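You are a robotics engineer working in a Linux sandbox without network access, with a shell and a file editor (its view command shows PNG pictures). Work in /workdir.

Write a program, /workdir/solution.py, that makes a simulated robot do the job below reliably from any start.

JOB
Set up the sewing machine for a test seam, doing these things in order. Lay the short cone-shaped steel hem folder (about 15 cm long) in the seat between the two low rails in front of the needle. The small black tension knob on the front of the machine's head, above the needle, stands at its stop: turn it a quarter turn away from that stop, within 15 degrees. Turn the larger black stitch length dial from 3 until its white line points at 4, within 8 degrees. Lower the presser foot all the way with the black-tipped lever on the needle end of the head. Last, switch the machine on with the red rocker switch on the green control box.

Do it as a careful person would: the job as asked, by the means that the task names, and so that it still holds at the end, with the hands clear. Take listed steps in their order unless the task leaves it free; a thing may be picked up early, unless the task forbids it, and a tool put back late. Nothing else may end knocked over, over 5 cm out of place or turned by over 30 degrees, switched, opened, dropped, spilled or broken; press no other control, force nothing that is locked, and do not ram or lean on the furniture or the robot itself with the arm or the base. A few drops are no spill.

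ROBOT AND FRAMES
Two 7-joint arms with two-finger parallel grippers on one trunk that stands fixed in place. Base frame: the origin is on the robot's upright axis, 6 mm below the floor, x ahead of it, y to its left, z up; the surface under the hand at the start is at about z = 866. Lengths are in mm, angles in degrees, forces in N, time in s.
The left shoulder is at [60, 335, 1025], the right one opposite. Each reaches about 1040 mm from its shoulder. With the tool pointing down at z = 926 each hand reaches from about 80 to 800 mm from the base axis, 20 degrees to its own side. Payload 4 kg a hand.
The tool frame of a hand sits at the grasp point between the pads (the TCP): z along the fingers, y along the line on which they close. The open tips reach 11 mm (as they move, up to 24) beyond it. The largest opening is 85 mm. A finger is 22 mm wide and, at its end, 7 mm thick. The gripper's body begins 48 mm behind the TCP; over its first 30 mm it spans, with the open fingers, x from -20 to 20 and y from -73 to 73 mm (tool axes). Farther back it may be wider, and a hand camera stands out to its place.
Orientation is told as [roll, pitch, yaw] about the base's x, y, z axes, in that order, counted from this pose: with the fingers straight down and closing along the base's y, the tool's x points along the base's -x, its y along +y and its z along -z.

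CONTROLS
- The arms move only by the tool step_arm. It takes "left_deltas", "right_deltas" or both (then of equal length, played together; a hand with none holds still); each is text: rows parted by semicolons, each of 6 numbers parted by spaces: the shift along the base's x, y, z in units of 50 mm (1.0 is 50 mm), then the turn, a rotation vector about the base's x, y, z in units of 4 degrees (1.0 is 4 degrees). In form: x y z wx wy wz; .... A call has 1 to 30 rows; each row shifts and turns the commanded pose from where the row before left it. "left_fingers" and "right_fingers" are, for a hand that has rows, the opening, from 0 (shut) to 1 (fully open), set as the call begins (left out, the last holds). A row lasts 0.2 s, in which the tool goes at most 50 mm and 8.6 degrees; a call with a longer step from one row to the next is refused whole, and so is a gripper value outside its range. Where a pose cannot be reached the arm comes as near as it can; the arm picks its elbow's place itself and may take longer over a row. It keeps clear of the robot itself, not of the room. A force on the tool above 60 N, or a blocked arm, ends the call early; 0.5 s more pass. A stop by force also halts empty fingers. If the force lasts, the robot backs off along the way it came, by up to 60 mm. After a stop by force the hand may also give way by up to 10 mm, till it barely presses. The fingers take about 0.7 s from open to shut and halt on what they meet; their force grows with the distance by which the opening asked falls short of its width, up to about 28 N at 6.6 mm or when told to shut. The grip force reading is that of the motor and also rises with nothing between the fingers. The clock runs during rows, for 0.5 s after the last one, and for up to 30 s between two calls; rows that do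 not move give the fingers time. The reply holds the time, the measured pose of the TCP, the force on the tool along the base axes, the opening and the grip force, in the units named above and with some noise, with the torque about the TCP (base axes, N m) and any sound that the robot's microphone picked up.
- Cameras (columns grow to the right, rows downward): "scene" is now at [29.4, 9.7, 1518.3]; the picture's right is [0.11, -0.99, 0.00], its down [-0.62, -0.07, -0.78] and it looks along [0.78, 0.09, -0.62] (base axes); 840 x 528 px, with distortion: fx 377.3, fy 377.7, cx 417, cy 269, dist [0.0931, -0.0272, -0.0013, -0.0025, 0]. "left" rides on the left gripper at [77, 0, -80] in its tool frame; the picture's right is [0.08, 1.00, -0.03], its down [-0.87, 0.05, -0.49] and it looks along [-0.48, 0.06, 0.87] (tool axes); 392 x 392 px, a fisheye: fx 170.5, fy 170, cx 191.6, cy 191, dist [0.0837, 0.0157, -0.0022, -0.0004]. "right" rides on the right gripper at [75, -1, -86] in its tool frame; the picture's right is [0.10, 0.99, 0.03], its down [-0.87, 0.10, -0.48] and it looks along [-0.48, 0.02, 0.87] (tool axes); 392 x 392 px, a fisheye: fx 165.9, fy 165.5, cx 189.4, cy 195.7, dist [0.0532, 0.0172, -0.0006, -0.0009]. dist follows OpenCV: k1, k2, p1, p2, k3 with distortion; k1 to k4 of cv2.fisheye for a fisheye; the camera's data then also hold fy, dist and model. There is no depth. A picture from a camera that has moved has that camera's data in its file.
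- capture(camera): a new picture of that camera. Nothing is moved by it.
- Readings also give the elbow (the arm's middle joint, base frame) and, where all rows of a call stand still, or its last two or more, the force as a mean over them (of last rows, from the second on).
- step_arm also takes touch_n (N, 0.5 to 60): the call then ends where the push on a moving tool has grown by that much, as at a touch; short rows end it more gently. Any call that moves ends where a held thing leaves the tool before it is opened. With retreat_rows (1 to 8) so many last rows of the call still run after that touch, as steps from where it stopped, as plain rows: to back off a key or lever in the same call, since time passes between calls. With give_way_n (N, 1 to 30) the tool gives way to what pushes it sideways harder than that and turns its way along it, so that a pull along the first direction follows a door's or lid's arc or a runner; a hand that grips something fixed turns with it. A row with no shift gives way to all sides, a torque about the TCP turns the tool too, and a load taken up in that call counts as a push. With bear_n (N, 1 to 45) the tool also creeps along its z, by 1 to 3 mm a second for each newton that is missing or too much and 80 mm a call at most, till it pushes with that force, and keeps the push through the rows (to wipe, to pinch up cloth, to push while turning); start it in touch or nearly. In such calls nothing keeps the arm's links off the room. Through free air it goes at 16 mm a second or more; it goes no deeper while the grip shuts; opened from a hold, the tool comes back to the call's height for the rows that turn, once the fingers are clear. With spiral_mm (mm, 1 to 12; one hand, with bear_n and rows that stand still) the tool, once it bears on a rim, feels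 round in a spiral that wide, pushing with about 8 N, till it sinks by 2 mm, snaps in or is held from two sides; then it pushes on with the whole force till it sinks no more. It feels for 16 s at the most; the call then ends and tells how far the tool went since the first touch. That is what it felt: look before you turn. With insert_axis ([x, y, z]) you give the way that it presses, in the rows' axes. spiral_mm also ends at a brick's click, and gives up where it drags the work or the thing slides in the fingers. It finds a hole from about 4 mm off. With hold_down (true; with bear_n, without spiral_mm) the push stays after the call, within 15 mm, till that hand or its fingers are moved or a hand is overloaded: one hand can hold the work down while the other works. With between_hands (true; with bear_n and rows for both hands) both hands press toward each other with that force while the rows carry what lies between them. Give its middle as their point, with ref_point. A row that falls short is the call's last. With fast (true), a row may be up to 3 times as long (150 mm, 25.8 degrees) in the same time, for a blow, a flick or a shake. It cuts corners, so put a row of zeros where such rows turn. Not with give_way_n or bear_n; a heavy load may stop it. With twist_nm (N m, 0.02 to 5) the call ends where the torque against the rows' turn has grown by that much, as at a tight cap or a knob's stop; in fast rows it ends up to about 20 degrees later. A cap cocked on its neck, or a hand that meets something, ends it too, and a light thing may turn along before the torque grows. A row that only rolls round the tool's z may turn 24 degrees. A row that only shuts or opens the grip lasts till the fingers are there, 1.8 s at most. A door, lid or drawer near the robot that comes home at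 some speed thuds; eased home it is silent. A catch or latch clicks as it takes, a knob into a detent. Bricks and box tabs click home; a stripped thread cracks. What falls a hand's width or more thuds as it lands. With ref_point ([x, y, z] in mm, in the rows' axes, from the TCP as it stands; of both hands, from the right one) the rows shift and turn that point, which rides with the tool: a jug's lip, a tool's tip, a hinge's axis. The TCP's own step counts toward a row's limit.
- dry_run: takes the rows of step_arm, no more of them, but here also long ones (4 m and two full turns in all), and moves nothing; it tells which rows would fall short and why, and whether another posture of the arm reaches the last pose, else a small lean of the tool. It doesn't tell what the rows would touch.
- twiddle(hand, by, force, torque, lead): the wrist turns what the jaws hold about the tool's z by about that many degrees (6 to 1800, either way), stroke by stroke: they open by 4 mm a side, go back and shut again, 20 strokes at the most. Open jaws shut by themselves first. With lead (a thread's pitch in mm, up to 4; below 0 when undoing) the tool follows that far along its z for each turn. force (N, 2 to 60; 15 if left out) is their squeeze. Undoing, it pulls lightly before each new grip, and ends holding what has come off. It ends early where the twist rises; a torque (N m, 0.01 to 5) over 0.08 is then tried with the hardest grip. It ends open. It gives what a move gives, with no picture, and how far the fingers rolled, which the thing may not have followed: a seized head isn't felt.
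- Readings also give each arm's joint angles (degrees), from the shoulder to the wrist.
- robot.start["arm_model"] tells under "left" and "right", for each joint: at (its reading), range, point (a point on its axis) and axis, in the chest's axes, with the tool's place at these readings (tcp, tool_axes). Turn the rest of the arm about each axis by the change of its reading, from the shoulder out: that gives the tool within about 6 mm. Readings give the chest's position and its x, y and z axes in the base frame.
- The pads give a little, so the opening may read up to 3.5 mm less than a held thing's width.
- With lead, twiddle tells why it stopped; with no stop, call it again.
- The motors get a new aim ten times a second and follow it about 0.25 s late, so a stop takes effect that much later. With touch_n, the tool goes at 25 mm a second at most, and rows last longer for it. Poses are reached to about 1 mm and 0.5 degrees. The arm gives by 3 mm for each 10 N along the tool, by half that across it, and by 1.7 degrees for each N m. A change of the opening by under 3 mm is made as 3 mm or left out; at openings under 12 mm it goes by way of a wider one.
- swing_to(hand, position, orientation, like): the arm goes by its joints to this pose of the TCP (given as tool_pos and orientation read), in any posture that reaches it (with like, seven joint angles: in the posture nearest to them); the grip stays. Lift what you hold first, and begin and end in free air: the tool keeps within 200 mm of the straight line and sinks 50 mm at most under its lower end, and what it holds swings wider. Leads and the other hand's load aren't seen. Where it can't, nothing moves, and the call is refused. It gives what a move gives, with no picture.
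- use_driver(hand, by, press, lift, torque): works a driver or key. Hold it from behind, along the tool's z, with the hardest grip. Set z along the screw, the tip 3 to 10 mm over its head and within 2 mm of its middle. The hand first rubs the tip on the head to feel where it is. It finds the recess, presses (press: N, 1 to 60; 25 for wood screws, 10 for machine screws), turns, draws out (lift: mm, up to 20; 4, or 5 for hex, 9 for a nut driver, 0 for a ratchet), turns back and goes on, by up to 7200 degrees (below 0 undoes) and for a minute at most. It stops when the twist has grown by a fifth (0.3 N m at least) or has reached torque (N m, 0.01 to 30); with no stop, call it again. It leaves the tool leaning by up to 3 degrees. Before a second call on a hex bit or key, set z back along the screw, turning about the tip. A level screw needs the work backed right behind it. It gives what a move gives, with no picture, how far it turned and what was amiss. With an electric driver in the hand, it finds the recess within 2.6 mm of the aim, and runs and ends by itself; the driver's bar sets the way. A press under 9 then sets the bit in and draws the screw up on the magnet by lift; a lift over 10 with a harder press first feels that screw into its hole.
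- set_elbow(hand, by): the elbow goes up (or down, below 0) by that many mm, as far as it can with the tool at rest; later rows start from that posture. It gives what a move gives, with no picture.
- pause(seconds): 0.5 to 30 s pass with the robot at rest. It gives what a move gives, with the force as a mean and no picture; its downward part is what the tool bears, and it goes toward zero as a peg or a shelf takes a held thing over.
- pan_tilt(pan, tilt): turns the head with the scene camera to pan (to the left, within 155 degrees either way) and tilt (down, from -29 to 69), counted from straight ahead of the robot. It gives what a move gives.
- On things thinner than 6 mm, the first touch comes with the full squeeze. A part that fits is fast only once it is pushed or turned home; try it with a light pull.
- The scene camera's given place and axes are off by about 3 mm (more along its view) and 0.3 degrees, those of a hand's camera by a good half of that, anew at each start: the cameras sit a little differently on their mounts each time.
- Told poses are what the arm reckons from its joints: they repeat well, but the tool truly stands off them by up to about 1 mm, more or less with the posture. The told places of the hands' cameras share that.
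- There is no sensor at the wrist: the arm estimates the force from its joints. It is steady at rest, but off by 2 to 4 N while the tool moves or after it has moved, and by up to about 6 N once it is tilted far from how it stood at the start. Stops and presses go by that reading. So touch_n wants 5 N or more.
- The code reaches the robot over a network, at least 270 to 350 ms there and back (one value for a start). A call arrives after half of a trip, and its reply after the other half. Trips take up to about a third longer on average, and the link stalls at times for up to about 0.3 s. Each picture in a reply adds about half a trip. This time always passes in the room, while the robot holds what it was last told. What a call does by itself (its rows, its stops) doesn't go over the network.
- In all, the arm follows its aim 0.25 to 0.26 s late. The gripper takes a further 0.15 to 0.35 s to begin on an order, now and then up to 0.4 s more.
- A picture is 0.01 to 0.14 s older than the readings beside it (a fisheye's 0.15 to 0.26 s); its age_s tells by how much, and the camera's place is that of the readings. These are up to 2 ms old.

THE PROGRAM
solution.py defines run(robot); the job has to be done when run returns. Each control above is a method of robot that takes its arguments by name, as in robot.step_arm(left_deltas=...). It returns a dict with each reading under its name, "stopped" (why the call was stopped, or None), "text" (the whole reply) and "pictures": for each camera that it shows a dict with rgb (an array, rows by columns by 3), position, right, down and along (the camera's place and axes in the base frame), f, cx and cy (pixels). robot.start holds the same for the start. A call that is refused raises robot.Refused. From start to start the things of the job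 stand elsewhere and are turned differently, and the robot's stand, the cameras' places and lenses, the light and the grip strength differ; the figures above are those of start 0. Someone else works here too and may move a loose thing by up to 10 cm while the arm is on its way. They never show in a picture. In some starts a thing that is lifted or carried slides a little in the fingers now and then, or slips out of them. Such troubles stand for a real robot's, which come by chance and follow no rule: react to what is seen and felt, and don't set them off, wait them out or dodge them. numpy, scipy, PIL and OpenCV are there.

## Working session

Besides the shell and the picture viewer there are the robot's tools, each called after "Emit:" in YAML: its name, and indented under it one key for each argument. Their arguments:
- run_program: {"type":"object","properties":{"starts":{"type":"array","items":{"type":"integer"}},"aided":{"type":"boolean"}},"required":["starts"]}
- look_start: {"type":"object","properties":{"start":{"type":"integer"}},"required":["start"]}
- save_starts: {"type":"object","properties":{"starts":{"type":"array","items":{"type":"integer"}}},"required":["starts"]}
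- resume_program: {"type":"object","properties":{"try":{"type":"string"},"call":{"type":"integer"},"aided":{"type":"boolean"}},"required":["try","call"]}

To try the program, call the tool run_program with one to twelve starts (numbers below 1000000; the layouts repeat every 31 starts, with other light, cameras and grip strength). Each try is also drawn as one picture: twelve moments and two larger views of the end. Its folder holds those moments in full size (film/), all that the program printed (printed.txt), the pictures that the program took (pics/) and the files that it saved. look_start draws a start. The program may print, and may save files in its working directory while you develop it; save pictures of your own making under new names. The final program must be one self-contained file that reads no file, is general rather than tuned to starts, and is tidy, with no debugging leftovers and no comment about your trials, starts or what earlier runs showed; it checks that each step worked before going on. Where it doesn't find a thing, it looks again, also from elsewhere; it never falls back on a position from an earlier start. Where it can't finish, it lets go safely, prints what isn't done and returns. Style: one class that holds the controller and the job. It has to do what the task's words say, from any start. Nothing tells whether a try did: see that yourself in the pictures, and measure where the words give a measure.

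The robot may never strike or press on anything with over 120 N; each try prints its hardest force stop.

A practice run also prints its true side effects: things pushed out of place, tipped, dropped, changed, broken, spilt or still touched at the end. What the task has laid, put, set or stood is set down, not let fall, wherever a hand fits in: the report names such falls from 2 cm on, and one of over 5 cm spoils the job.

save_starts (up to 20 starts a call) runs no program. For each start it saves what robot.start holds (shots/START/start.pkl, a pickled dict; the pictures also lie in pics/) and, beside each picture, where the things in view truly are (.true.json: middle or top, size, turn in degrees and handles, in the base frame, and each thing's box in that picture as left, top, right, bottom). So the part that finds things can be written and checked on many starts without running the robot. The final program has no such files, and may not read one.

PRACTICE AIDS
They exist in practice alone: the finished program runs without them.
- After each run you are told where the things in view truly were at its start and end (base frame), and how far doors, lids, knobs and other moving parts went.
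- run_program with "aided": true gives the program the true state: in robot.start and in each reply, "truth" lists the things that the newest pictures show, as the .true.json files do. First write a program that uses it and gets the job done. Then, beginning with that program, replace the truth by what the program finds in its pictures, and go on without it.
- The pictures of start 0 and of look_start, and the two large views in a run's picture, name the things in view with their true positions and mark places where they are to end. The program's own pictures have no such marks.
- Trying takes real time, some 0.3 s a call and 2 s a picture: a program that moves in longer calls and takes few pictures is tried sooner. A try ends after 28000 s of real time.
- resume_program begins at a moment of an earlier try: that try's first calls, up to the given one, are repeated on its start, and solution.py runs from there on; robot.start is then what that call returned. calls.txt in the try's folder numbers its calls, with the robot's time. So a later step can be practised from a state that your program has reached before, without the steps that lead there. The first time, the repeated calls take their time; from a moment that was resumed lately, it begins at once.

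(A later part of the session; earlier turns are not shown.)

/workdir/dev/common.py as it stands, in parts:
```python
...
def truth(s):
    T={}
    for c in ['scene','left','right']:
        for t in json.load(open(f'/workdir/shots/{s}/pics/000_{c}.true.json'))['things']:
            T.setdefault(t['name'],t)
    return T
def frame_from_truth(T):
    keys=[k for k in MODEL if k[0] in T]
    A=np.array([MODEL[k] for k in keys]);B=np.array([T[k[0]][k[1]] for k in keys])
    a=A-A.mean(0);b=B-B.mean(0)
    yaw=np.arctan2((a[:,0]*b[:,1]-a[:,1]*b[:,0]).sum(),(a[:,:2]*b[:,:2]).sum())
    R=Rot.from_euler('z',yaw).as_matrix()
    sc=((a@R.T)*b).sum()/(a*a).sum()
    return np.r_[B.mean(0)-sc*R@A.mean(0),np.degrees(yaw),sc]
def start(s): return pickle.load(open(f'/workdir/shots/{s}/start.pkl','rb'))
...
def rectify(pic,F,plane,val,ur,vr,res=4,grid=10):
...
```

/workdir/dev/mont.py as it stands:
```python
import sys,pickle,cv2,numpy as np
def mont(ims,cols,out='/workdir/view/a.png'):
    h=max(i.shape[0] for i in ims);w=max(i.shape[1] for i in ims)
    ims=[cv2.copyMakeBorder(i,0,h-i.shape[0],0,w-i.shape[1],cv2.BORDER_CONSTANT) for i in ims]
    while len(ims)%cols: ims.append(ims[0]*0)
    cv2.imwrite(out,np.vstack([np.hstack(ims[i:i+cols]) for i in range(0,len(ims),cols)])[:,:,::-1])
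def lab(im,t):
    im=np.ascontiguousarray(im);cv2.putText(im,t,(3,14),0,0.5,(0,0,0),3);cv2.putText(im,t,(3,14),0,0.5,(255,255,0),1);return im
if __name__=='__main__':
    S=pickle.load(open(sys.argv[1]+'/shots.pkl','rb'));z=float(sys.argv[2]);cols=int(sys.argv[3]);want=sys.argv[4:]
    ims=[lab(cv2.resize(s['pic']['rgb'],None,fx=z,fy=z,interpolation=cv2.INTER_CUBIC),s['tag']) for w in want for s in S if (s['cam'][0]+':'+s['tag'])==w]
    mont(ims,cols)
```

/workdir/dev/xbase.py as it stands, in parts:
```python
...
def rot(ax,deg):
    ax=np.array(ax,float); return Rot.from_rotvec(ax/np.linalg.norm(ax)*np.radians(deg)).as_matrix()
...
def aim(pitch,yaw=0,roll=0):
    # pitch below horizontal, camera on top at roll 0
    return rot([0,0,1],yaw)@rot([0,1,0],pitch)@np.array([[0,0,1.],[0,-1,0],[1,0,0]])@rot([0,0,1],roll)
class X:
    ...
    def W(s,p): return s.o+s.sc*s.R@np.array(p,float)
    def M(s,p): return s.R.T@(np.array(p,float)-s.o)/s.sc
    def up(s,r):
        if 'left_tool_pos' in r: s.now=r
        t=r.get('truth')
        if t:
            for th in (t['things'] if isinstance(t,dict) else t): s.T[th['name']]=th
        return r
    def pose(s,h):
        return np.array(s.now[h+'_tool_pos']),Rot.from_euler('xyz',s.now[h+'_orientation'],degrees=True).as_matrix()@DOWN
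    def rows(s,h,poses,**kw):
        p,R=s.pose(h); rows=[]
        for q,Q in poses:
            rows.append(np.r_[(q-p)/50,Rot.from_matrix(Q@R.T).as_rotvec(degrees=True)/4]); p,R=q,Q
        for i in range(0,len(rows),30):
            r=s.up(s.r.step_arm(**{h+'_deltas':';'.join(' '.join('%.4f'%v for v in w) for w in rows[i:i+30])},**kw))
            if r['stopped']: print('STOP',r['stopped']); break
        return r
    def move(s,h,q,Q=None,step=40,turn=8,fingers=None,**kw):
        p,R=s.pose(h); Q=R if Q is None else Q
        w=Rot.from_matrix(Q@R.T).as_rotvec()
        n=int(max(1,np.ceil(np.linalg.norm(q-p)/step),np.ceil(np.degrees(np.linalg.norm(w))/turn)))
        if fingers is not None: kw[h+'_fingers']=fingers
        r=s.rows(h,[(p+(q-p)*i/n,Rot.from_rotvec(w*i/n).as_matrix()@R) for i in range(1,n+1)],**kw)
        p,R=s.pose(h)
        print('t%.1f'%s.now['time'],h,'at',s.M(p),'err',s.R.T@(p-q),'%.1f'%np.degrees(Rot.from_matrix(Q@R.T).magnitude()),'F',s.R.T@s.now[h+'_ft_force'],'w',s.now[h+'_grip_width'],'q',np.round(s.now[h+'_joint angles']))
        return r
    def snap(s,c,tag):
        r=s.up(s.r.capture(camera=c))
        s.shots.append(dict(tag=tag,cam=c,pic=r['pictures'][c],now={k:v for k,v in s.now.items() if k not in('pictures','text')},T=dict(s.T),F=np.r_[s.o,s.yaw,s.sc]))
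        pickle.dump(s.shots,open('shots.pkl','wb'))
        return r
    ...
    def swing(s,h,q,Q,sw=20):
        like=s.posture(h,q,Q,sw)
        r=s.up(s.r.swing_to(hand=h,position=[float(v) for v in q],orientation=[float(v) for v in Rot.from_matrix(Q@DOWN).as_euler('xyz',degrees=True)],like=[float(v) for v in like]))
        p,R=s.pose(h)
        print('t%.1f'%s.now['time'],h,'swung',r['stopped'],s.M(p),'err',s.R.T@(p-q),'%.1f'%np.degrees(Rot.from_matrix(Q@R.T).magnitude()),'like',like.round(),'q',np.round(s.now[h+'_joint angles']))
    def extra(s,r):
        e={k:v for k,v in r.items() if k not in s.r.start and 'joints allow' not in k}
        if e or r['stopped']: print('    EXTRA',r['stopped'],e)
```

View /workdir/view/a.png

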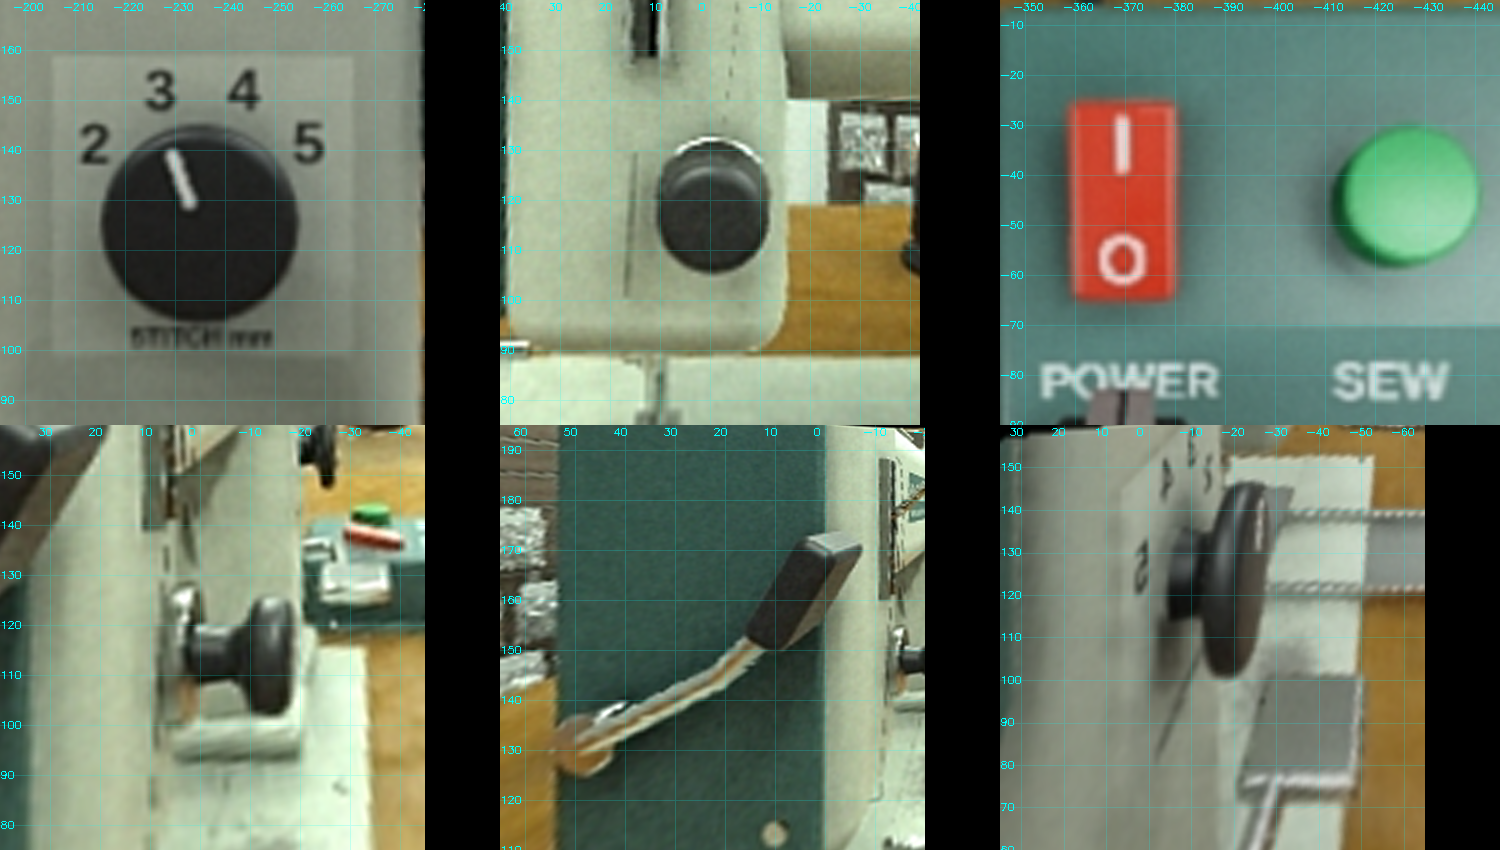

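```bash
cd /workdir/dev && python3 - <<'E'
s=open('xbase.py').read()
s=s.replace("print('STOP',r['stopped']); break","print('STOP',r['stopped'][:90]); break")
s=s.replace("if k not in s.r.start and 'joints allow' not in k}","if k not in s.r.start and 'joints allow' not in k and 'stopped' not in k}").replace("if e or r['stopped']: print('    EXTRA',r['stopped'],e)","if e: print('    EXTRA',e)")
s=s.replace("""'w',s.now[h+'_grip_width'],'q',np.round(s.now[h+'_joint angles']))
        return r""","""'T',(s.R.T@s.now[h+'_wrist_torque']).round(2).tolist(),'w',s.now[h+'_grip_width'],s.now[h+'_gripper_force'])
        s.extra(r)
        return r""")
open('xbase.py','w').write(s)
E
cat > x3.py <<'E'
def tip(w): return np.interp(w,[0,15,30,45,60,85],[24.3,24.7,24,22.3,19.4,11])
def run(robot):
    x=X(robot)
    x.swing('right',np.array([250,-520,1200.]),aim(90,-50))
    h='left'
    def fol():
        x.snap(h,'f');f=x.T['short hem folder'];print('   FOLDER',x.M(f['centre']),f['yaw']-x.yaw,f['tilt'],f['foot_top_z']);return np.array(f['centre']),f['yaw']
    def grasp(c,yaw,pitch,az,clear=2.0):
        R=aim(pitch,az);g=c+x.sc*rot([0,0,1],yaw)@[20,-5,0]
        cp,sp=np.cos(np.radians(pitch)),np.sin(np.radians(pitch))
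        g[2]=x.o[2]+clear+11*cp
        return g-tip(35)*R[:,2]+(rot([0,0,1],az)@[1,0,0])*(11*sp if pitch<80 else 0),R
    f=x.T['short hem folder'];c,yaw=np.array(f['centre']),f['yaw']
    p,R=grasp(c,yaw,90,yaw)
    x.swing(h,p+[0,0,220],R,5)
    x.snap(h,'fold220')
    x.move(h,p+[0,0,60],R,fingers=0.75)
    x.snap(h,'fold60')
    x.move(h,p,R,step=10)
    x.move(h,p,R,fingers=0);x.up(robot.pause(seconds=.5));fol()
    x.move(h,p+[0,0,40],R,step=10);fol()
    c=x.W([-260,0,0]);yaw=x.yaw+180
    p,R=grasp(c,yaw,90,yaw)
    x.move(h,p+[0,0,40],aim(90,yaw+15),step=20);fol()
    x.move(h,p+[0,0,8],step=10)
    x.move(h,p+[0,0,-6],step=1.5,touch_n=6);fol()
    x.move(h,x.pose(h)[0],fingers=.7);x.up(robot.pause(seconds=.5))
    x.move(h,p+[0,0,200]);c,yaw=fol()
    p,R=grasp(c,yaw,45,yaw+180)
    x.swing(h,p+[0,0,220],R,5)
    x.move(h,p-R[:,2]*70,R)
    x.snap(h,'fold45')
    x.move(h,p,R,step=10)
    x.move(h,p,R,fingers=0);x.up(robot.pause(seconds=.5));fol()
    x.move(h,p+[0,0,25],R,step=10);fol()
    x.snap(h,'held')
    p,R=grasp(x.W([-50,7.6,0]),x.yaw+180,45,x.yaw,3.6)
    x.move(h,p+[0,0,25],R,step=20);fol()
    x.move(h,p+[0,0,8],step=10)
    x.move(h,p+[0,0,-6],step=1.5,touch_n=6);fol()
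    x.snap('scene','place')
    x.move(h,x.pose(h)[0],fingers=.58);x.up(robot.pause(seconds=.5))
    x.move(h,p-R[:,2]*60+[0,0,20]);fol()
    x.snap(h,'placed')
    x.move(h,x.W([-200,0,230]))
    for h,c,dia,deg,tx,n in(('left',[0,-.15,114],22.5,90,-5,'thread tension knob'),('right',[0,-236.5,123.7],40,40,-13.5,'stitch length dial')):
        R=x.R@aim(0,0,-deg/2)
        x.swing(h,x.W([-170,c[1],250]),R,10)
        p=x.W([tx,c[1],c[2]])-R[:,2]*tip(dia*x.sc)
        x.move(h,p-R[:,2]*40,R,fingers=(dia+18)/85)
        x.snap(h,'pre'+n)
        x.move(h,p,R,step=5,touch_n=10)
        x.move(h,p,R,fingers=0);x.up(robot.pause(seconds=.5))
        for a in (-.45,-.25,0,.25,.5):
            x.move(h,p,x.R@aim(0,0,deg*a),turn=4);x.snap(h,'turn');print(x.T[n]['now'],np.round(x.now[h+'_joint angles']))
        x.move(h,p,fingers=(dia+18)/85);x.up(robot.pause(seconds=.5))
        x.move(h,p-R[:,2]*40,step=10)
        x.snap(h,'post'+n);print(x.T[n]['now'])
        x.move(h,x.W([-170,c[1],250]))
        sg=1 if h=='left' else -1
        x.swing(h,np.array([250,sg*520,1200.]),aim(90,sg*50))
    h='left'
    R=x.R@aim(30);off=-24.3*R[:,2]+11*R[:,0]
    x.swing(h,x.W([-150,76,260]),R,10)
    x.move(h,x.W([-50,77,170])+off,R,fingers=0);x.snap(h,'lever0')
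    x.move(h,x.W([-30,77,185])+off,R)
    x.move(h,x.W([14,77,182])+off,R)
    for px,pz in[(13,168),(10,160),(6,150),(2,138),(0,125),(0,112),(0,102),(0,96),(0,92),(0,88)]:
        r=x.move(h,x.W([px,77,pz])+off,R,step=2,touch_n=25);x.snap('scene','lv');print(x.T['presser foot lever']['now'])
        if r['stopped']:break
    x.move(h,x.W([-10,77,115])+off,R)
    x.move(h,x.W([-70,77,110])+off,R);x.snap(h,'lever1');print(x.T['presser foot lever']['now'])
    x.move(h,x.W([-150,76,260]))
    x.swing(h,np.array([250,520,1200.]),aim(90,50))
    h='right'
    R=x.R@aim(55);off=-24.3*R[:,2]+11*R[:,0]
    x.swing(h,x.W([-170,-371,250]),R,10)
    x.move(h,x.W([-90,-371.3,70])+off,R,fingers=0);x.snap(h,'sw0')
    x.move(h,x.W([-31,-371.3,65])+off,R)
    for pz in (54,51,49,47,45,43,41):
        r=x.move(h,x.W([-31,-371.3,pz])+off,R,step=1,touch_n=25);x.snap(h,'sw');print(x.T['power switch']['now'])
        if r['stopped']:break
    x.move(h,x.W([-31,-371.3,70])+off,R)
    x.move(h,x.W([-90,-371.3,70])+off,R);x.snap(h,'sw1');x.snap('scene','sw1')
    x.move(h,x.W([-170,-371,250]))
E
cat xbase.py x3.py > ../solution.py
```

```text
(no output)
```

Emit:
run_program:
  starts: [6]
  aided: true

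```text
start 6: the program ran to its end; ended at 249 s after 139 calls; force stops 0; side effects: none; picture: runs/005_start6/film.png
truly, at the start (base frame, mm): short hem folder middle [400.0, 80.0, 861.0], turned -49.0 degrees; folder seat top [682.0, 142.0, 854.0], turned -84.0 degrees; thread tension knob middle [719.0, 138.0, 964.0], turned to 0.0 degrees (shut 0.0, open 180.0); stitch length dial middle [732.0, -94.0, 973.0], turned to 40.0 degrees (shut 0.0, open 120.0); presser foot lever middle [745.0, 211.0, 996.0], turned to 58.7 degrees (shut 0.0, open 60.0); power switch middle [717.0, -228.0, 897.0], turned to -12.0 degrees (shut -12.0, open 12.0); flat screwdriver middle [460.0, -201.0, 867.0], turned -70.0 degrees; canvas test swatch middle [599.0, 394.0, 854.0], its own corners [[499.0, 417.0, 853.0], [508.0, 351.0, 853.0], [699.0, 375.0, 853.0], [689.0, 439.0, 853.0]], 100% lying open; lid middle [773.0, 373.0, 975.0], turned 162.0 degrees; presser foot middle [782.0, 163.0, 899.0], slid to 11.2 (shut 0.0, open 13.0); reverse lever middle [718.0, -80.0, 917.0], turned to -0.0 degrees (shut 0.0, open 22.0); bobbin slide plate middle [767.0, 216.0, 853.0], slid to 0.0 (shut 0.0, open 79.0); bobbin winder lever middle [790.0, -53.0, 1086.0], turned to 36.0 degrees (shut 36.0, open -14.0)
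truly, at the end (base frame, mm): short hem folder middle [675.0, 140.0, 863.0], turned -178.0 degrees; folder seat top [682.0, 142.0, 854.0], turned -84.0 degrees; thread tension knob middle [719.0, 138.0, 964.0], turned to 89.8 degrees (shut 0.0, open 180.0); stitch length dial middle [732.0, -94.0, 973.0], turned to 81.2 degrees (shut 0.0, open 120.0); presser foot lever middle [741.0, 211.0, 947.0], turned to -0.0 degrees (shut 0.0, open 60.0); power switch middle [718.0, -228.0, 897.0], turned to 12.0 degrees (shut -12.0, open 12.0); handwheel middle [807.0, -194.0, 1028.0], turned to 0.0 degrees (shut 0.0, open 360.0); sew button middle [723.0, -284.0, 898.0], slid to -0.0 (shut 0.0, open 5.0); bobbin winder lever middle [790.0, -53.0, 1086.0], turned to 36.0 degrees (shut 36.0, open -14.0); reverse lever middle [718.0, -80.0, 917.0], turned to -0.0 degrees (shut 0.0, open 22.0); flat screwdriver middle [460.0, -201.0, 867.0], turned -70.0 degrees; control box cable middle [805.0, -191.0, 857.0]; cut tape length middle [613.0, -470.0, 852.0], its own corners [[630.0, -343.0, 852.0], [570.0, -349.0, 852.0], [595.0, -597.0, 852.0], [655.0, -591.0, 852.0]], 100% lying open; empty bobbin middle [822.0, -395.0, 857.0], turned -63.0 degrees; thread take-up lever middle [727.0, 155.0, 1025.0], turned to 0.0 degrees (shut 0.0, open 56.0); sewing machine cord middle [944.0, -270.0, 856.0]
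truly, parts that move: thread tension knob turns from 0 (shut) to 180 (open) degrees: 0 at the start, 0 to 89.8 on the way, 89.8 at the end; stitch length dial turns from 0 (shut) to 120 (open) degrees: 40 at the start, 40 to 81.2 on the way, 81.2 at the end; presser foot lever turns from 0 (shut) to 60 (open) degrees: 58.7 at the start, -0 to 58.7 on the way, -0 at the end; power switch turns from -12 (shut) to 12 (open) degrees: -12 at the start, -12 to 12 on the way, 12 at the end; presser foot slides from 0 (shut) to 13 (open) mm: 11.2 at the start, -0 to 11.2 on the way, -0 at the end; reverse lever turns from 0 (shut) to 22 (open) degrees: -0 at the start, -0 to -0 on the way, -0 at the end; bobbin slide plate slides from 0 (shut) to 79 (open) mm: 0 at the start, 0 to 0 on the way, 0 at the end; bobbin winder lever turns from 36 (shut) to -14 (open) degrees: 36 at the start, 36 to 36 on the way, 36 at the end
] 0.3 F [-0.8 -0.7  1.1] T [-0.23, -0.56, 0.07] w 0.0 13.1
7.5
t201.3 left at [-15.5  76.7 118.9] err [ 0.3 -0.3  0.8] 0.4 F [-2.  -0.5  3.2] T [-0.2, -0.29, -0.02] w 0.0 12.8
3.0
t203.2 left at [-16.1  76.9 115.2] err [-0.2 -0.1  1.1] 0.7 F [-2.1 -2.5  2.9] T [-0.02, -0.45, 0.1] w 0.0 12.5
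-0.0
t205.4 left at [-16.4  76.6 114.8] err [-0.6 -0.4  4.6] 0.7 F [-2.1 -0.6  9.5] T [-0.02, -0.37, -0.2] w 0.0 13.4
-0.0
t207.1 left at [-25.8  77.9 129.9] err [ 0.   0.9 -7.1] 0.6 F [-1.6 -1.9  0.4] T [0.03, -0.14, -0.05] w 0.0 17.2
t208.4 left at [-85.5  76.4 132.7] err [ 0.3 -0.6  0.6] 0.2 F [-0.5 -1.1 -0.4] T [0.02, -0.25, 0.01] w 0.0 17.1
-0.0
t210.5 left at [-149.9   76.8  260.7] err [0.1 0.8 0.7] 0.1 F [-1.4 -0.6 -2.4] T [-0.14, -0.57, -0.21] w 0.0 17.2
t218.8 left swung None [-446.5  434.1  354.6] err [-0.3 -0.1 -0.2] 0.3 like [ 26. -12.  53.  84.  10. 103. -21.] q [ 24. -13.  52.  84.  10. 103. -20.]
t224.0 right swung None [-169.9 -370.6  250.1] err [0.1 0.4 0.1] 0.2 like [-22.  11. -42.  98.  21.  41. -23.] q [-23.  13. -42.  96.  22.  41. -23.]
t226.1 right at [ -96.  -371.5   95.6] err [-0.9 -0.2 -1.1] 0.3 F [-1.3 -1.2  0.1] T [0.13, -0.16, 0.19] w 0.0 19.0
t227.8 right at [ -34.8 -371.2   92.7] err [1.2 0.1 0.9] 0.4 F [-2.2 -0.1  0.3] T [0.08, -0.22, 0.11] w 0.0 18.4
t231.1 right at [ -37.  -371.6   80.4] err [-0.9 -0.3 -0.3] 0.4 F [-1.5 -0.8 -0.1] T [0.13, -0.17, 0.3] w 0.0 19.1
-12.0
t233.1 right at [ -35.7 -371.4   77.9] err [ 0.3 -0.1  0.1] 0.3 F [-1.1 -0.8  1.3] T [0.1, -0.24, 0.26] w 0.0 13.2
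-5.5
t235.1 right at [ -36.1 -371.4   75. ] err [-0.1 -0.1 -0.7] 0.4 F [-1.6 -1.6 -0.3] T [0.21, -0.27, 0.3] w 0.0 18.7
    EXTRA {'heard': 'click'}
12.0
t236.8 right at [ -36.1 -371.2   74.3] err [-0.1  0.1  0.6] 0.4 F [-1.2 -1.4 -0.4] T [0.24, -0.25, 0.27] w 0.0 18.5
12.0
t238.7 right at [ -35.8 -371.1   73.5] err [0.2 0.2 1.7] 0.2 F [-1.9 -1.6  1.9] T [0.19, -0.3, 0.25] w 0.0 13.1
12.0
t240.8 right at [ -35.7 -371.    73.5] err [0.3 0.3 3.7] 0.5 F [-1.2 -1.6  5.4] T [0.22, -0.33, 0.27] w 0.0 12.8
12.0
t243.5 right at [ -35.6 -370.9   73.4] err [0.5 0.4 5.5] 0.3 F [-2.9 -1.3 11.8] T [0.24, -0.28, 0.29] w 0.0 12.7
12.0
t245.1 right at [ -38.1 -372.9   85.2] err [ -2.   -1.6 -11.3] 0.8 F [-1.9 -0.5 -0.5] T [0.05, -0.34, 0.3] w 0.0 18.8
t246.3 right at [ -94.4 -371.1   97.1] err [0.6 0.2 0.4] 0.4 F [-0.6 -0.5  0.7] T [0.04, 0.03, 0.14] w 0.0 18.3
t249.2 right at [-170.9 -370.3  251.1] err [-0.8  0.7  1. ] 0.0 F [ 0.3 -0.1 -1.9] T [0.08, -0.12, 0.07] w 0.0 18.5
```

```bash
cd /workdir && sed 's/  */ /g; s/\[ /[/g; s/ \]/]/g; s/left at//; s/right at//; s/like.*q/q/' runs/005_start6/printed.txt | head -108 | cut -c1-150
```

```text
frame [726.6 138.6 852.1] 5.554794359930956 0.9804973904480916
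t9.0 right swung None [-548.5 -621.8 355.3] err [0.3 -0.2 0.5] 0.2 q [23. -13. 51. 84. 10. 103. -20.]
t17.4 left swung None [-329.6 -46.3 250.2] err [0.2 0.2 -0.1] 0.0 q [27. 18. -15. 76. 5. 87. 8.]
t19.5  [-330.2 -46.9 86.7] err [-0.4 -0.4 -0.4] 0.1 F [-0. 0.7 2.1] T [-0.28, -0.05, 0.1] w 64.3 0.1
t22.1  [-329.6 -46.6 26.7] err [0.2 -0.1 0.7] 0.1 F [-1.5 -0.4 1.8] T [-0.16, -0.2, 0.07] w 64.3 0.0
t23.8  [-329.6 -46.7 25.8] err [0.2 -0.2 -0.2] 0.1 F [-0.9 0.4 1.7] T [-0.13, -0.07, 0.13] w 38.0 23.0
 FOLDER [-337.3 -27.3 9.] -54.55479435993096 0 [852.0, 870.0]
t27.4  [-329.7 -46.1 67.1] err [0.1 0.4 0.3] 0.1 F [-0. -0.4 0.1] T [-0.05, 0.13, -0.12] w 38.0 22.4
 FOLDER [-337.3 -27.3 49.8] -54.55479435993096 0 [892.0, 910.0]
t31.6  [-279.5 5.4 66.2] err [0.5 0.4 -0.5] 0.2 F [-1.5 -1.6 -0.3] T [0.0, -0.16, -0.1] w 38.0 22.9
 FOLDER [-259.3 6.1 50.8] -165.55479435993095 0 [893.0, 911.0]
t33.8  [-280.3 4.6 33.7] err [-0.3 -0.4 -0.4] 0.5 F [-1.5 -2. 0.4] T [0.21, -0.11, 0.19] w 38.0 22.8
STOP stopped in row 9 (left hand): the force on the tool changed by as much as was asked; the c
t36.5  [-280.4 4.7 25.7] err [-0.4 -0.3 5.7] 0.0 F [-0.9 0.1 1.9] T [-0.18, -0.04, 0.22] w 38.0 22.8
 FOLDER [-260.3 6.2 9.] -165.55479435993095 0 [852.0, 870.0]
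t38.5  [-280.3 4.7 25.7] err [0.1 -0. 0.] 0.1 F [-0.7 0.2 1.6] T [-0.19, -0.04, 0.22] w 59.6 0.0
 EXTRA {'left_mean force': [-0.89, 0.07, 1.59], 'right_mean force': [-0.82, 0.45, 1.04]}
t42.0  [-281. 5.2 230.6] err [-1. 0.2 0.6] 0.1 F [-1.4 0.1 -0.2] T [-0.2, -0.12, -0.06] w 59.6 0.0
 FOLDER [-260.3 6.2 9.] -165.55479435993095 0 [852.0, 870.0]
t54.5 left swung None [-289.3 3.8 251.2] err [0.3 -0. -0.1] 0.3 q [36. 8. -25. 106. 53. 69. -102.]
t56.5  [-339.4 -8.5 76.9] err [-0.9 0.2 -0.5] 0.2 F [-1.5 -0.4 0.1] T [-0.02, -0.09, -0.03] w 59.6 0.1
t59.4  [-289.2 4.1 26.6] err [0.4 0.3 -0.3] 0.1 F [-1.2 -1. 0.] T [-0.17, -0.19, -0.07] w 59.6 0.1
t61.3  [-289.7 3.2 29.3] err [-0.1 -0.6 2.4] 0.5 F [-1.5 -0.7 0.5] T [-0.1, -0.44, -0.16] w 36.0 22.0
 FOLDER [-261.4 5.3 9.] -168.55479435993095 2 [851.0, 872.0]
t64.6  [-289.8 4.2 50.6] err [-0.2 0.3 -1.7] 0.4 F [-1.3 -2.2 -0.9] T [0.19, -0.29, -0.02] w 34.8 20.2
 FOLDER [-262.4 5.4 28.4] -170.55479435993095 8 [867.0, 893.0]
t68.8  [-78.8 13. 54.] err [0.2 0.4 0.] 0.2 F [-1.8 -1. -1.6] T [-0.12, -0.36, -0.08] w 34.8 18.9
 FOLDER [-53.3 6.6 31.5] -184.55479435993095 7 [870.0, 897.0]
t70.5  [-80.2 12.1 37.3] err [-1.2 -0.5 0.6] 0.1 F [-2. -1.2 0.] T [-0.04, -0.26, 0.08] w 34.8 19.5
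STOP stopped in row 6 (left hand): the force on the tool changed by as much as was asked; the c
t72.5  [-78.6 12.4 34.5] err [0.3 -0.2 11.9] 0.1 F [-2.2 -1. 0.9] T [-0.17, -0.28, -0.03] w 34.8 19.8
 FOLDER [-52.2 6.5 11.1] -183.55479435993095 8 [848.0, 878.0]
t74.9  [-78.7 12.5 34.5] err [-0.1 0.1 0.] 0.0 F [-2.7 -0.9 0.3] T [-0.13, -0.31, -0.04] w 49.6 0.1
 EXTRA {'left_mean force': [-2.49, -1.16, 0.37], 'right_mean force': [-1.35, 0.78, 0.35]}
t77.5  [-123.4 12.7 91.1] err [-1.1 0.1 -1.] 0.0 F [-1.7 -2.4 -0.4] T [0.21, -0.29, 0.03] w 49.6 0.1
 FOLDER [-52.2 6.5 11.1] -183.55479435993095 0 [853.0, 872.0]
t80.1  [-199.8 0.2 230.7] err [0.2 0.2 0.6] 0.1 F [-1.2 -2.3 0.8] T [0.07, -0.03, 0.11] w 49.6 0.0
t87.8 left swung None [-170.1 -0.6 249.6] err [-0.1 -0.5 -0.4] 0.4 q [38. 30. -17. 132. -57. -86. -24.]
t89.7  [-70.2 1. 113.7] err [0.4 1.2 -0.3] 0.6 F [-2.7 -1.6 -0.4] T [-0.23, -0.27, -0.2] w 40.8 0.0
t92.5  [-30.6 -0.6 114.1] err [-0.7 -0.4 0.1] 0.3 F [-2.9 -0.1 -0.7] T [-0.44, -0.28, -0.31] w 40.8 0.2
t94.0  [-29.6 -0.6 114.2] err [0.3 -0.4 0.2] 0.3 F [-3.3 -3.6 -1.2] T [-0.38, -0.55, -0.29] w 22.4 22.9
t96.5  [-29.6 -0.7 114.2] err [0.3 -0.5 0.2] 0.4 F [-2.5 -3.7 -2.4] T [-0.46, -0.35, -0.06] w 22.4 22.3
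4.3 [29. 54. -7. 115. -39. -85. -30.]
t98.8  [-29.6 -0.9 114.4] err [0.3 -0.7 0.4] 0.2 F [0.1 -4.7 -0.3] T [-0.36, -0.29, -0.61] w 22.4 22.8
22.5 [33. 54. -1. 115. -40. -82. -15.]
t101.3  [-29.7 -1.1 114.4] err [0.1 -0.9 0.4] 0.2 F [2.6 -7.4 -1.4] T [-0.49, -0.36, -0.29] w 22.4 22.7
45.1 [37. 54. 4. 115. -41. -80. 4.]
t103.9  [-29.9 -1.3 114.4] err [0. -1.2 0.4] 0.5 F [0.2 -7.8 0.3] T [-0.47, -0.55, 0.1] w 22.4 23.1
67.3 [42. 54. 11. 116. -42. -77. 23.]
t106.5  [-29.9 -1.7 114.4] err [-0. -1.5 0.4] 0.3 F [1.8 -10.5 0.3] T [-0.38, -0.67, 0.12] w 22.4 22.9
89.6 [46. 55. 17. 116. -42. -73. 41.]
t108.5  [-31.1 4.5 111.6] err [-1.2 4.6 -2.3] 0.7 F [-2.5 -2.4 0.2] T [-0.25, -0.1, -0.05] w 40.4 0.1
t111.5  [-70.7 0.5 115.] err [-0. 0.6 1.] 0.1 F [-1.1 -3. -1.3] T [-0.18, -0.39, 0.07] w 40.4 0.1
89.8
t113.8  [-170.5 -0.1 249.4] err [-0.5 0.1 -0.6] 0.1 F [-2.6 -2.6 -2.1] T [-0.16, -0.56, -0.1] w 40.4 0.0
t123.7 left swung None [-446.6 434.1 354.8] err [-0.4 -0.1 0.] 0.3 q [24. -13. 52. 84. 10. 103. -20.]
t134.1 right swung None [-169.9 -236.4 250.] err [0.1 0.1 0.] 0.3 q [28. 29. -17. 135. -38. -81. 37.]
t135.7  [-77.6 -236.4 122.9] err [0.1 0.1 -0.8] 0.4 F [-3.2 -1. 1.] T [-0.2, 0.06, 0.01] w 58.0 0.0
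t138.6  [-36.4 -236.7 124.1] err [0.5 -0.2 0.4] 0.4 F [-4.4 -1.1 -0.9] T [-0.11, -0.24, 0.19] w 58.0 0.0
t140.4  [-36.5 -236.8 124.3] err [0.4 -0.3 0.6] 0.5 F [-2.7 -1.9 -0.9] T [-0.09, -0.14, 0.71] w 40.0 23.0
t142.8  [-36.4 -236.7 124.3] err [0.5 -0.2 0.6] 0.3 F [-0.9 -2.2 0.3] T [-0.16, -0.2, 0.07] w 40.0 23.1
42.1 [22. 54. -12. 115. -23. -83. 31.]
t144.6  [-36.6 -236.6 124.4] err [0.3 -0.1 0.7] 0.5 F [0. -2.9 3.] T [-0.01, -0.2, 0.55] w 40.0 23.2
50.0 [21. 54. -14. 115. -24. -83. 26.]
t146.4  [-36.8 -236.8 124.3] err [0.1 -0.3 0.6] 0.7 F [-1.1 -3.7 3.4] T [-0.16, -0.05, 0.11] w 40.0 22.5
60.4 [19. 54. -17. 114. -23. -84. 18.]
t148.4  [-37. -237. 124.2] err [-0.1 -0.4 0.5] 0.2 F [-2.2 -4.7 3.8] T [-0.22, -0.08, -0.24] w 40.0 22.8
70.6 [16. 55. -20. 115. -22. -86. 10.]
t150.4  [-37.3 -237.1 124.] err [-0.4 -0.6 0.3] 0.7 F [-1.3 -4.5 5.1] T [-0.08, -0.16, 0.65] w 39.6 23.0
81.0 [14. 56. -23. 115. -20. -86. 2.]
t152.7  [-39.1 -234.2 120.9] err [-2.1 2.3 -2.7] 0.4 F [-3.5 -2.9 0.4] T [-0.07, 0.03, 0.29] w 58.4 0.0
t155.8  [-78.1 -237. 123.1] err [-0.4 -0.4 -0.6] 0.1 F [-2.5 -2.5 -0.4] T [-0.08, -0.03, 0.27] w 58.4 0.1
81.2
t157.9  [-169.4 -236.7 250.] err [0.5 -0.2 0.] 0.0 F [-1.9 -3. -1.2] T [-0.19, -0.29, 0.44] w 58.4 0.1
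t168.4 right swung None [-548.8 -621.6 354.4] err [-0. -0.1 -0.4] 0.2 q [22. -12. 52. 84. 10. 103. -19.]
t176.7 left swung None [-150.3 76.2 260.2] err [-0.3 0.1 0.2] 0.2 q [-16. 10. -54. 119. -88. -42. 70.]
t178.6  [-65.9 77. 191.4] err [-0. -0. -0.7] 0.4 F [-2.1 -2.3 -1.1] T [-0.11, -0.33, 0.15] w 0.0 16.8
t180.1  [-45.7 76.6 207.3] err [0.1 -0.4 0.2] 0.4 F [-1.6 -0.7 -0.9] T [-0.11, -0.41, -0.28] w 0.0 16.8
t181.3  [-2.2 76.8 203.1] err [-0.3 -0.2 -1.] 0.4 F [-2.4 -2.5 0.4] T [-0.03, -0.16, 0.07] w 0.0 17.1
t183.6  [-3. 77.3 191.4] err [-0.2 0.3 1.3] 0.3 F [-0.4 -1.1 0.] T [-0.1, -0.2, 0.18] w 0.0 17.4
58.4
t186.1  [-5. 77. 181.6] err [0.8 -0. -0.5] 0.2 F [-2.2 -0.8 0.1] T [-0.06, -0.3, -0.05] w 0.0 16.5
52.0
t188.6  [-10.2 77.1 172.5] err [-0.4 0.1 0.4] 0.2 F [-0. -1.1 -0.5] T [0.04, -0.39, 0.1] w 0.0 13.2
44.8
t191.4  [-13.6 76.5 159.9] err [0.3 -0.5 -0.2] 0.3 F [-2.7 -0.3 -0.1] T [-0.24, -0.38, -0.15] w 0.0 16.8
36.2
t194.1  [-15.6 76.6 147.8] err [0.2 -0.4 0.7] 0.3 F [-1.5 -0.8 1.] T [-0.03, -0.27, 0.05] w 0.0 13.0
27.6
t196.9  [-15.3 77.3 133.9] err [0.5 0.3 -0.2] 0.4 F [-0.2 -2.4 -0.1] T [-0.03, -0.51, 0.19] w 0.0 12.8
16.2
t199.4  [-16.1 77. 124.1] err [-0.2 0. -0.] 0.3 F [-0.8 -0.7 1.1] T [-0.23, -0.56, 0.07] w 0.0 13.1
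7.5
t201.3  [-15.5 76.7 118.9] err [0.3 -0.3 0.8] 0.4 F [-2. -0.5 3.2] T [-0.2, -0.29, -0.02] w 0.0 12.8
3.0
t203.2  [-16.1 76.9 115.2] err [-0.2 -0.1 1.1] 0.7 F [-2.1 -2.5 2.9] T [-0.02, -0.45, 0.1] w 0.0 12.5
-0.0
t205.4  [-16.4 76.6 114.8] err [-0.6 -0.4 4.6] 0.7 F [-2.1 -0.6 9.5] T [-0.02, -0.37, -0.2] w 0.0 13.4
-0.0
t207.1  [-25.8 77.9 129.9] err [0. 0.9 -7.1] 0.6 F [-1.6 -1.9 0.4] T [0.03, -0.14, -0.05] w 0.0 17.2
t208.4  [-85.5 76.4 132.7] err [0.3 -0.6 0.6] 0.2 F [-0.5 -1.1 -0.4] T [0.02, -0.25, 0.01] w 0.0 17.1
-0.0
t210.5  [-149.9 76.8 260.7] err [0.1 0.8 0.7] 0.1 F [-1.4 -0.6 -2.4] T [-0.14, -0.57, -0.21] w 0.0 17.2
t218.8 left swung None [-446.5 434.1 354.6] err [-0.3 -0.1 -0.2] 0.3 q [24. -13. 52. 84. 10. 103. -20.]
t224.0 right swung None [-169.9 -370.6 250.1] err [0.1 0.4 0.1] 0.2 q [-23. 13. -42. 96. 22. 41. -23.]
t226.1  [-96. -371.5 95.6] err [-0.9 -0.2 -1.1] 0.3 F [-1.3 -1.2 0.1] T [0.13, -0.16, 0.19] w 0.0 19.0
t227.8  [-34.8 -371.2 92.7] err [1.2 0.1 0.9] 0.4 F [-2.2 -0.1 0.3] T [0.08, -0.22, 0.11] w 0.0 18.4
t231.1  [-37. -371.6 80.4] err [-0.9 -0.3 -0.3] 0.4 F [-1.5 -0.8 -0.1] T [0.13, -0.17, 0.3] w 0.0 19.1
```

```bash
cd /workdir && python3 dev/mont.py runs/005_start6 1.0 4 l:fold220 l:fold60 l:fold45 l:held l:placed l:lever0 l:lever1 r:sw1
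```

```text
(no output)
```

View /workdir/view/a.png

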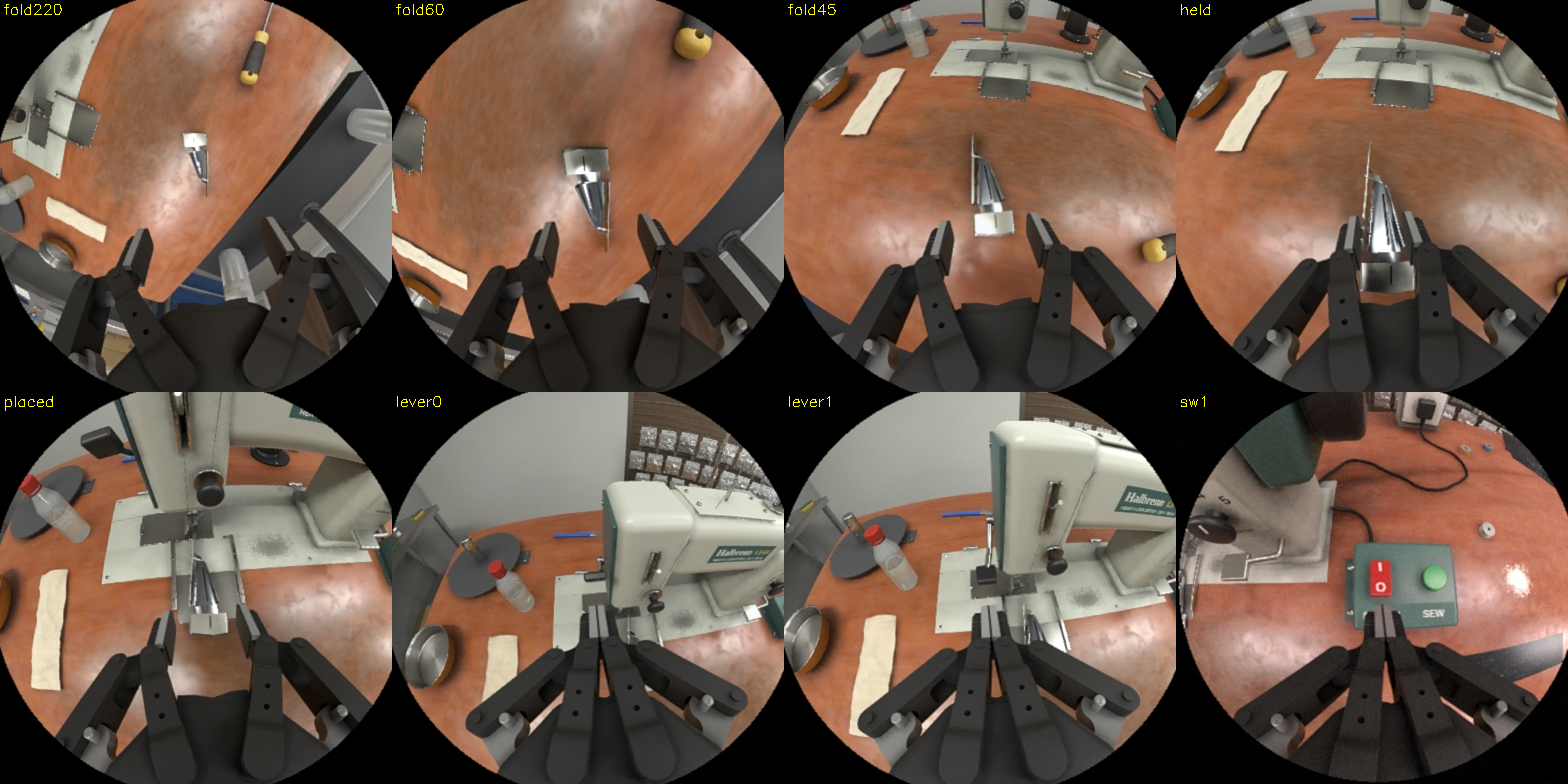

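```bash
cd /workdir/dev && cat > t.py <<'E'
from common import *
ims=[];ch=[]
for s in range(0,31):
    T=truth(s);F=frame_from_truth(T);st=start(s);f=T['short hem folder']
    FF=np.r_[f['centre'][:2],F[2],f['yaw'],F[4]]
    for c in ['scene'] if s%2 else ['left']:
        im=rectify(st['pictures'][c],FF,'z',6,(-50,50),(-95,95),res=1,grid=0)
        ims.append(lab(im.copy(),str(s)))
        a=im.astype(float);g=(a[...,0]-a[...,2])/(a.sum(2)+60)
        ch.append(np.repeat(np.clip(60+g*500,0,255).astype(np.uint8)[...,None],3,2))
ims.append(ims[0]*0);ch.append(ims[0]*0)
mont(ims[:16]+ch[:16]+ims[16:]+ch[16:],16)
E
python3 t.py
```

```text
(no output)
```

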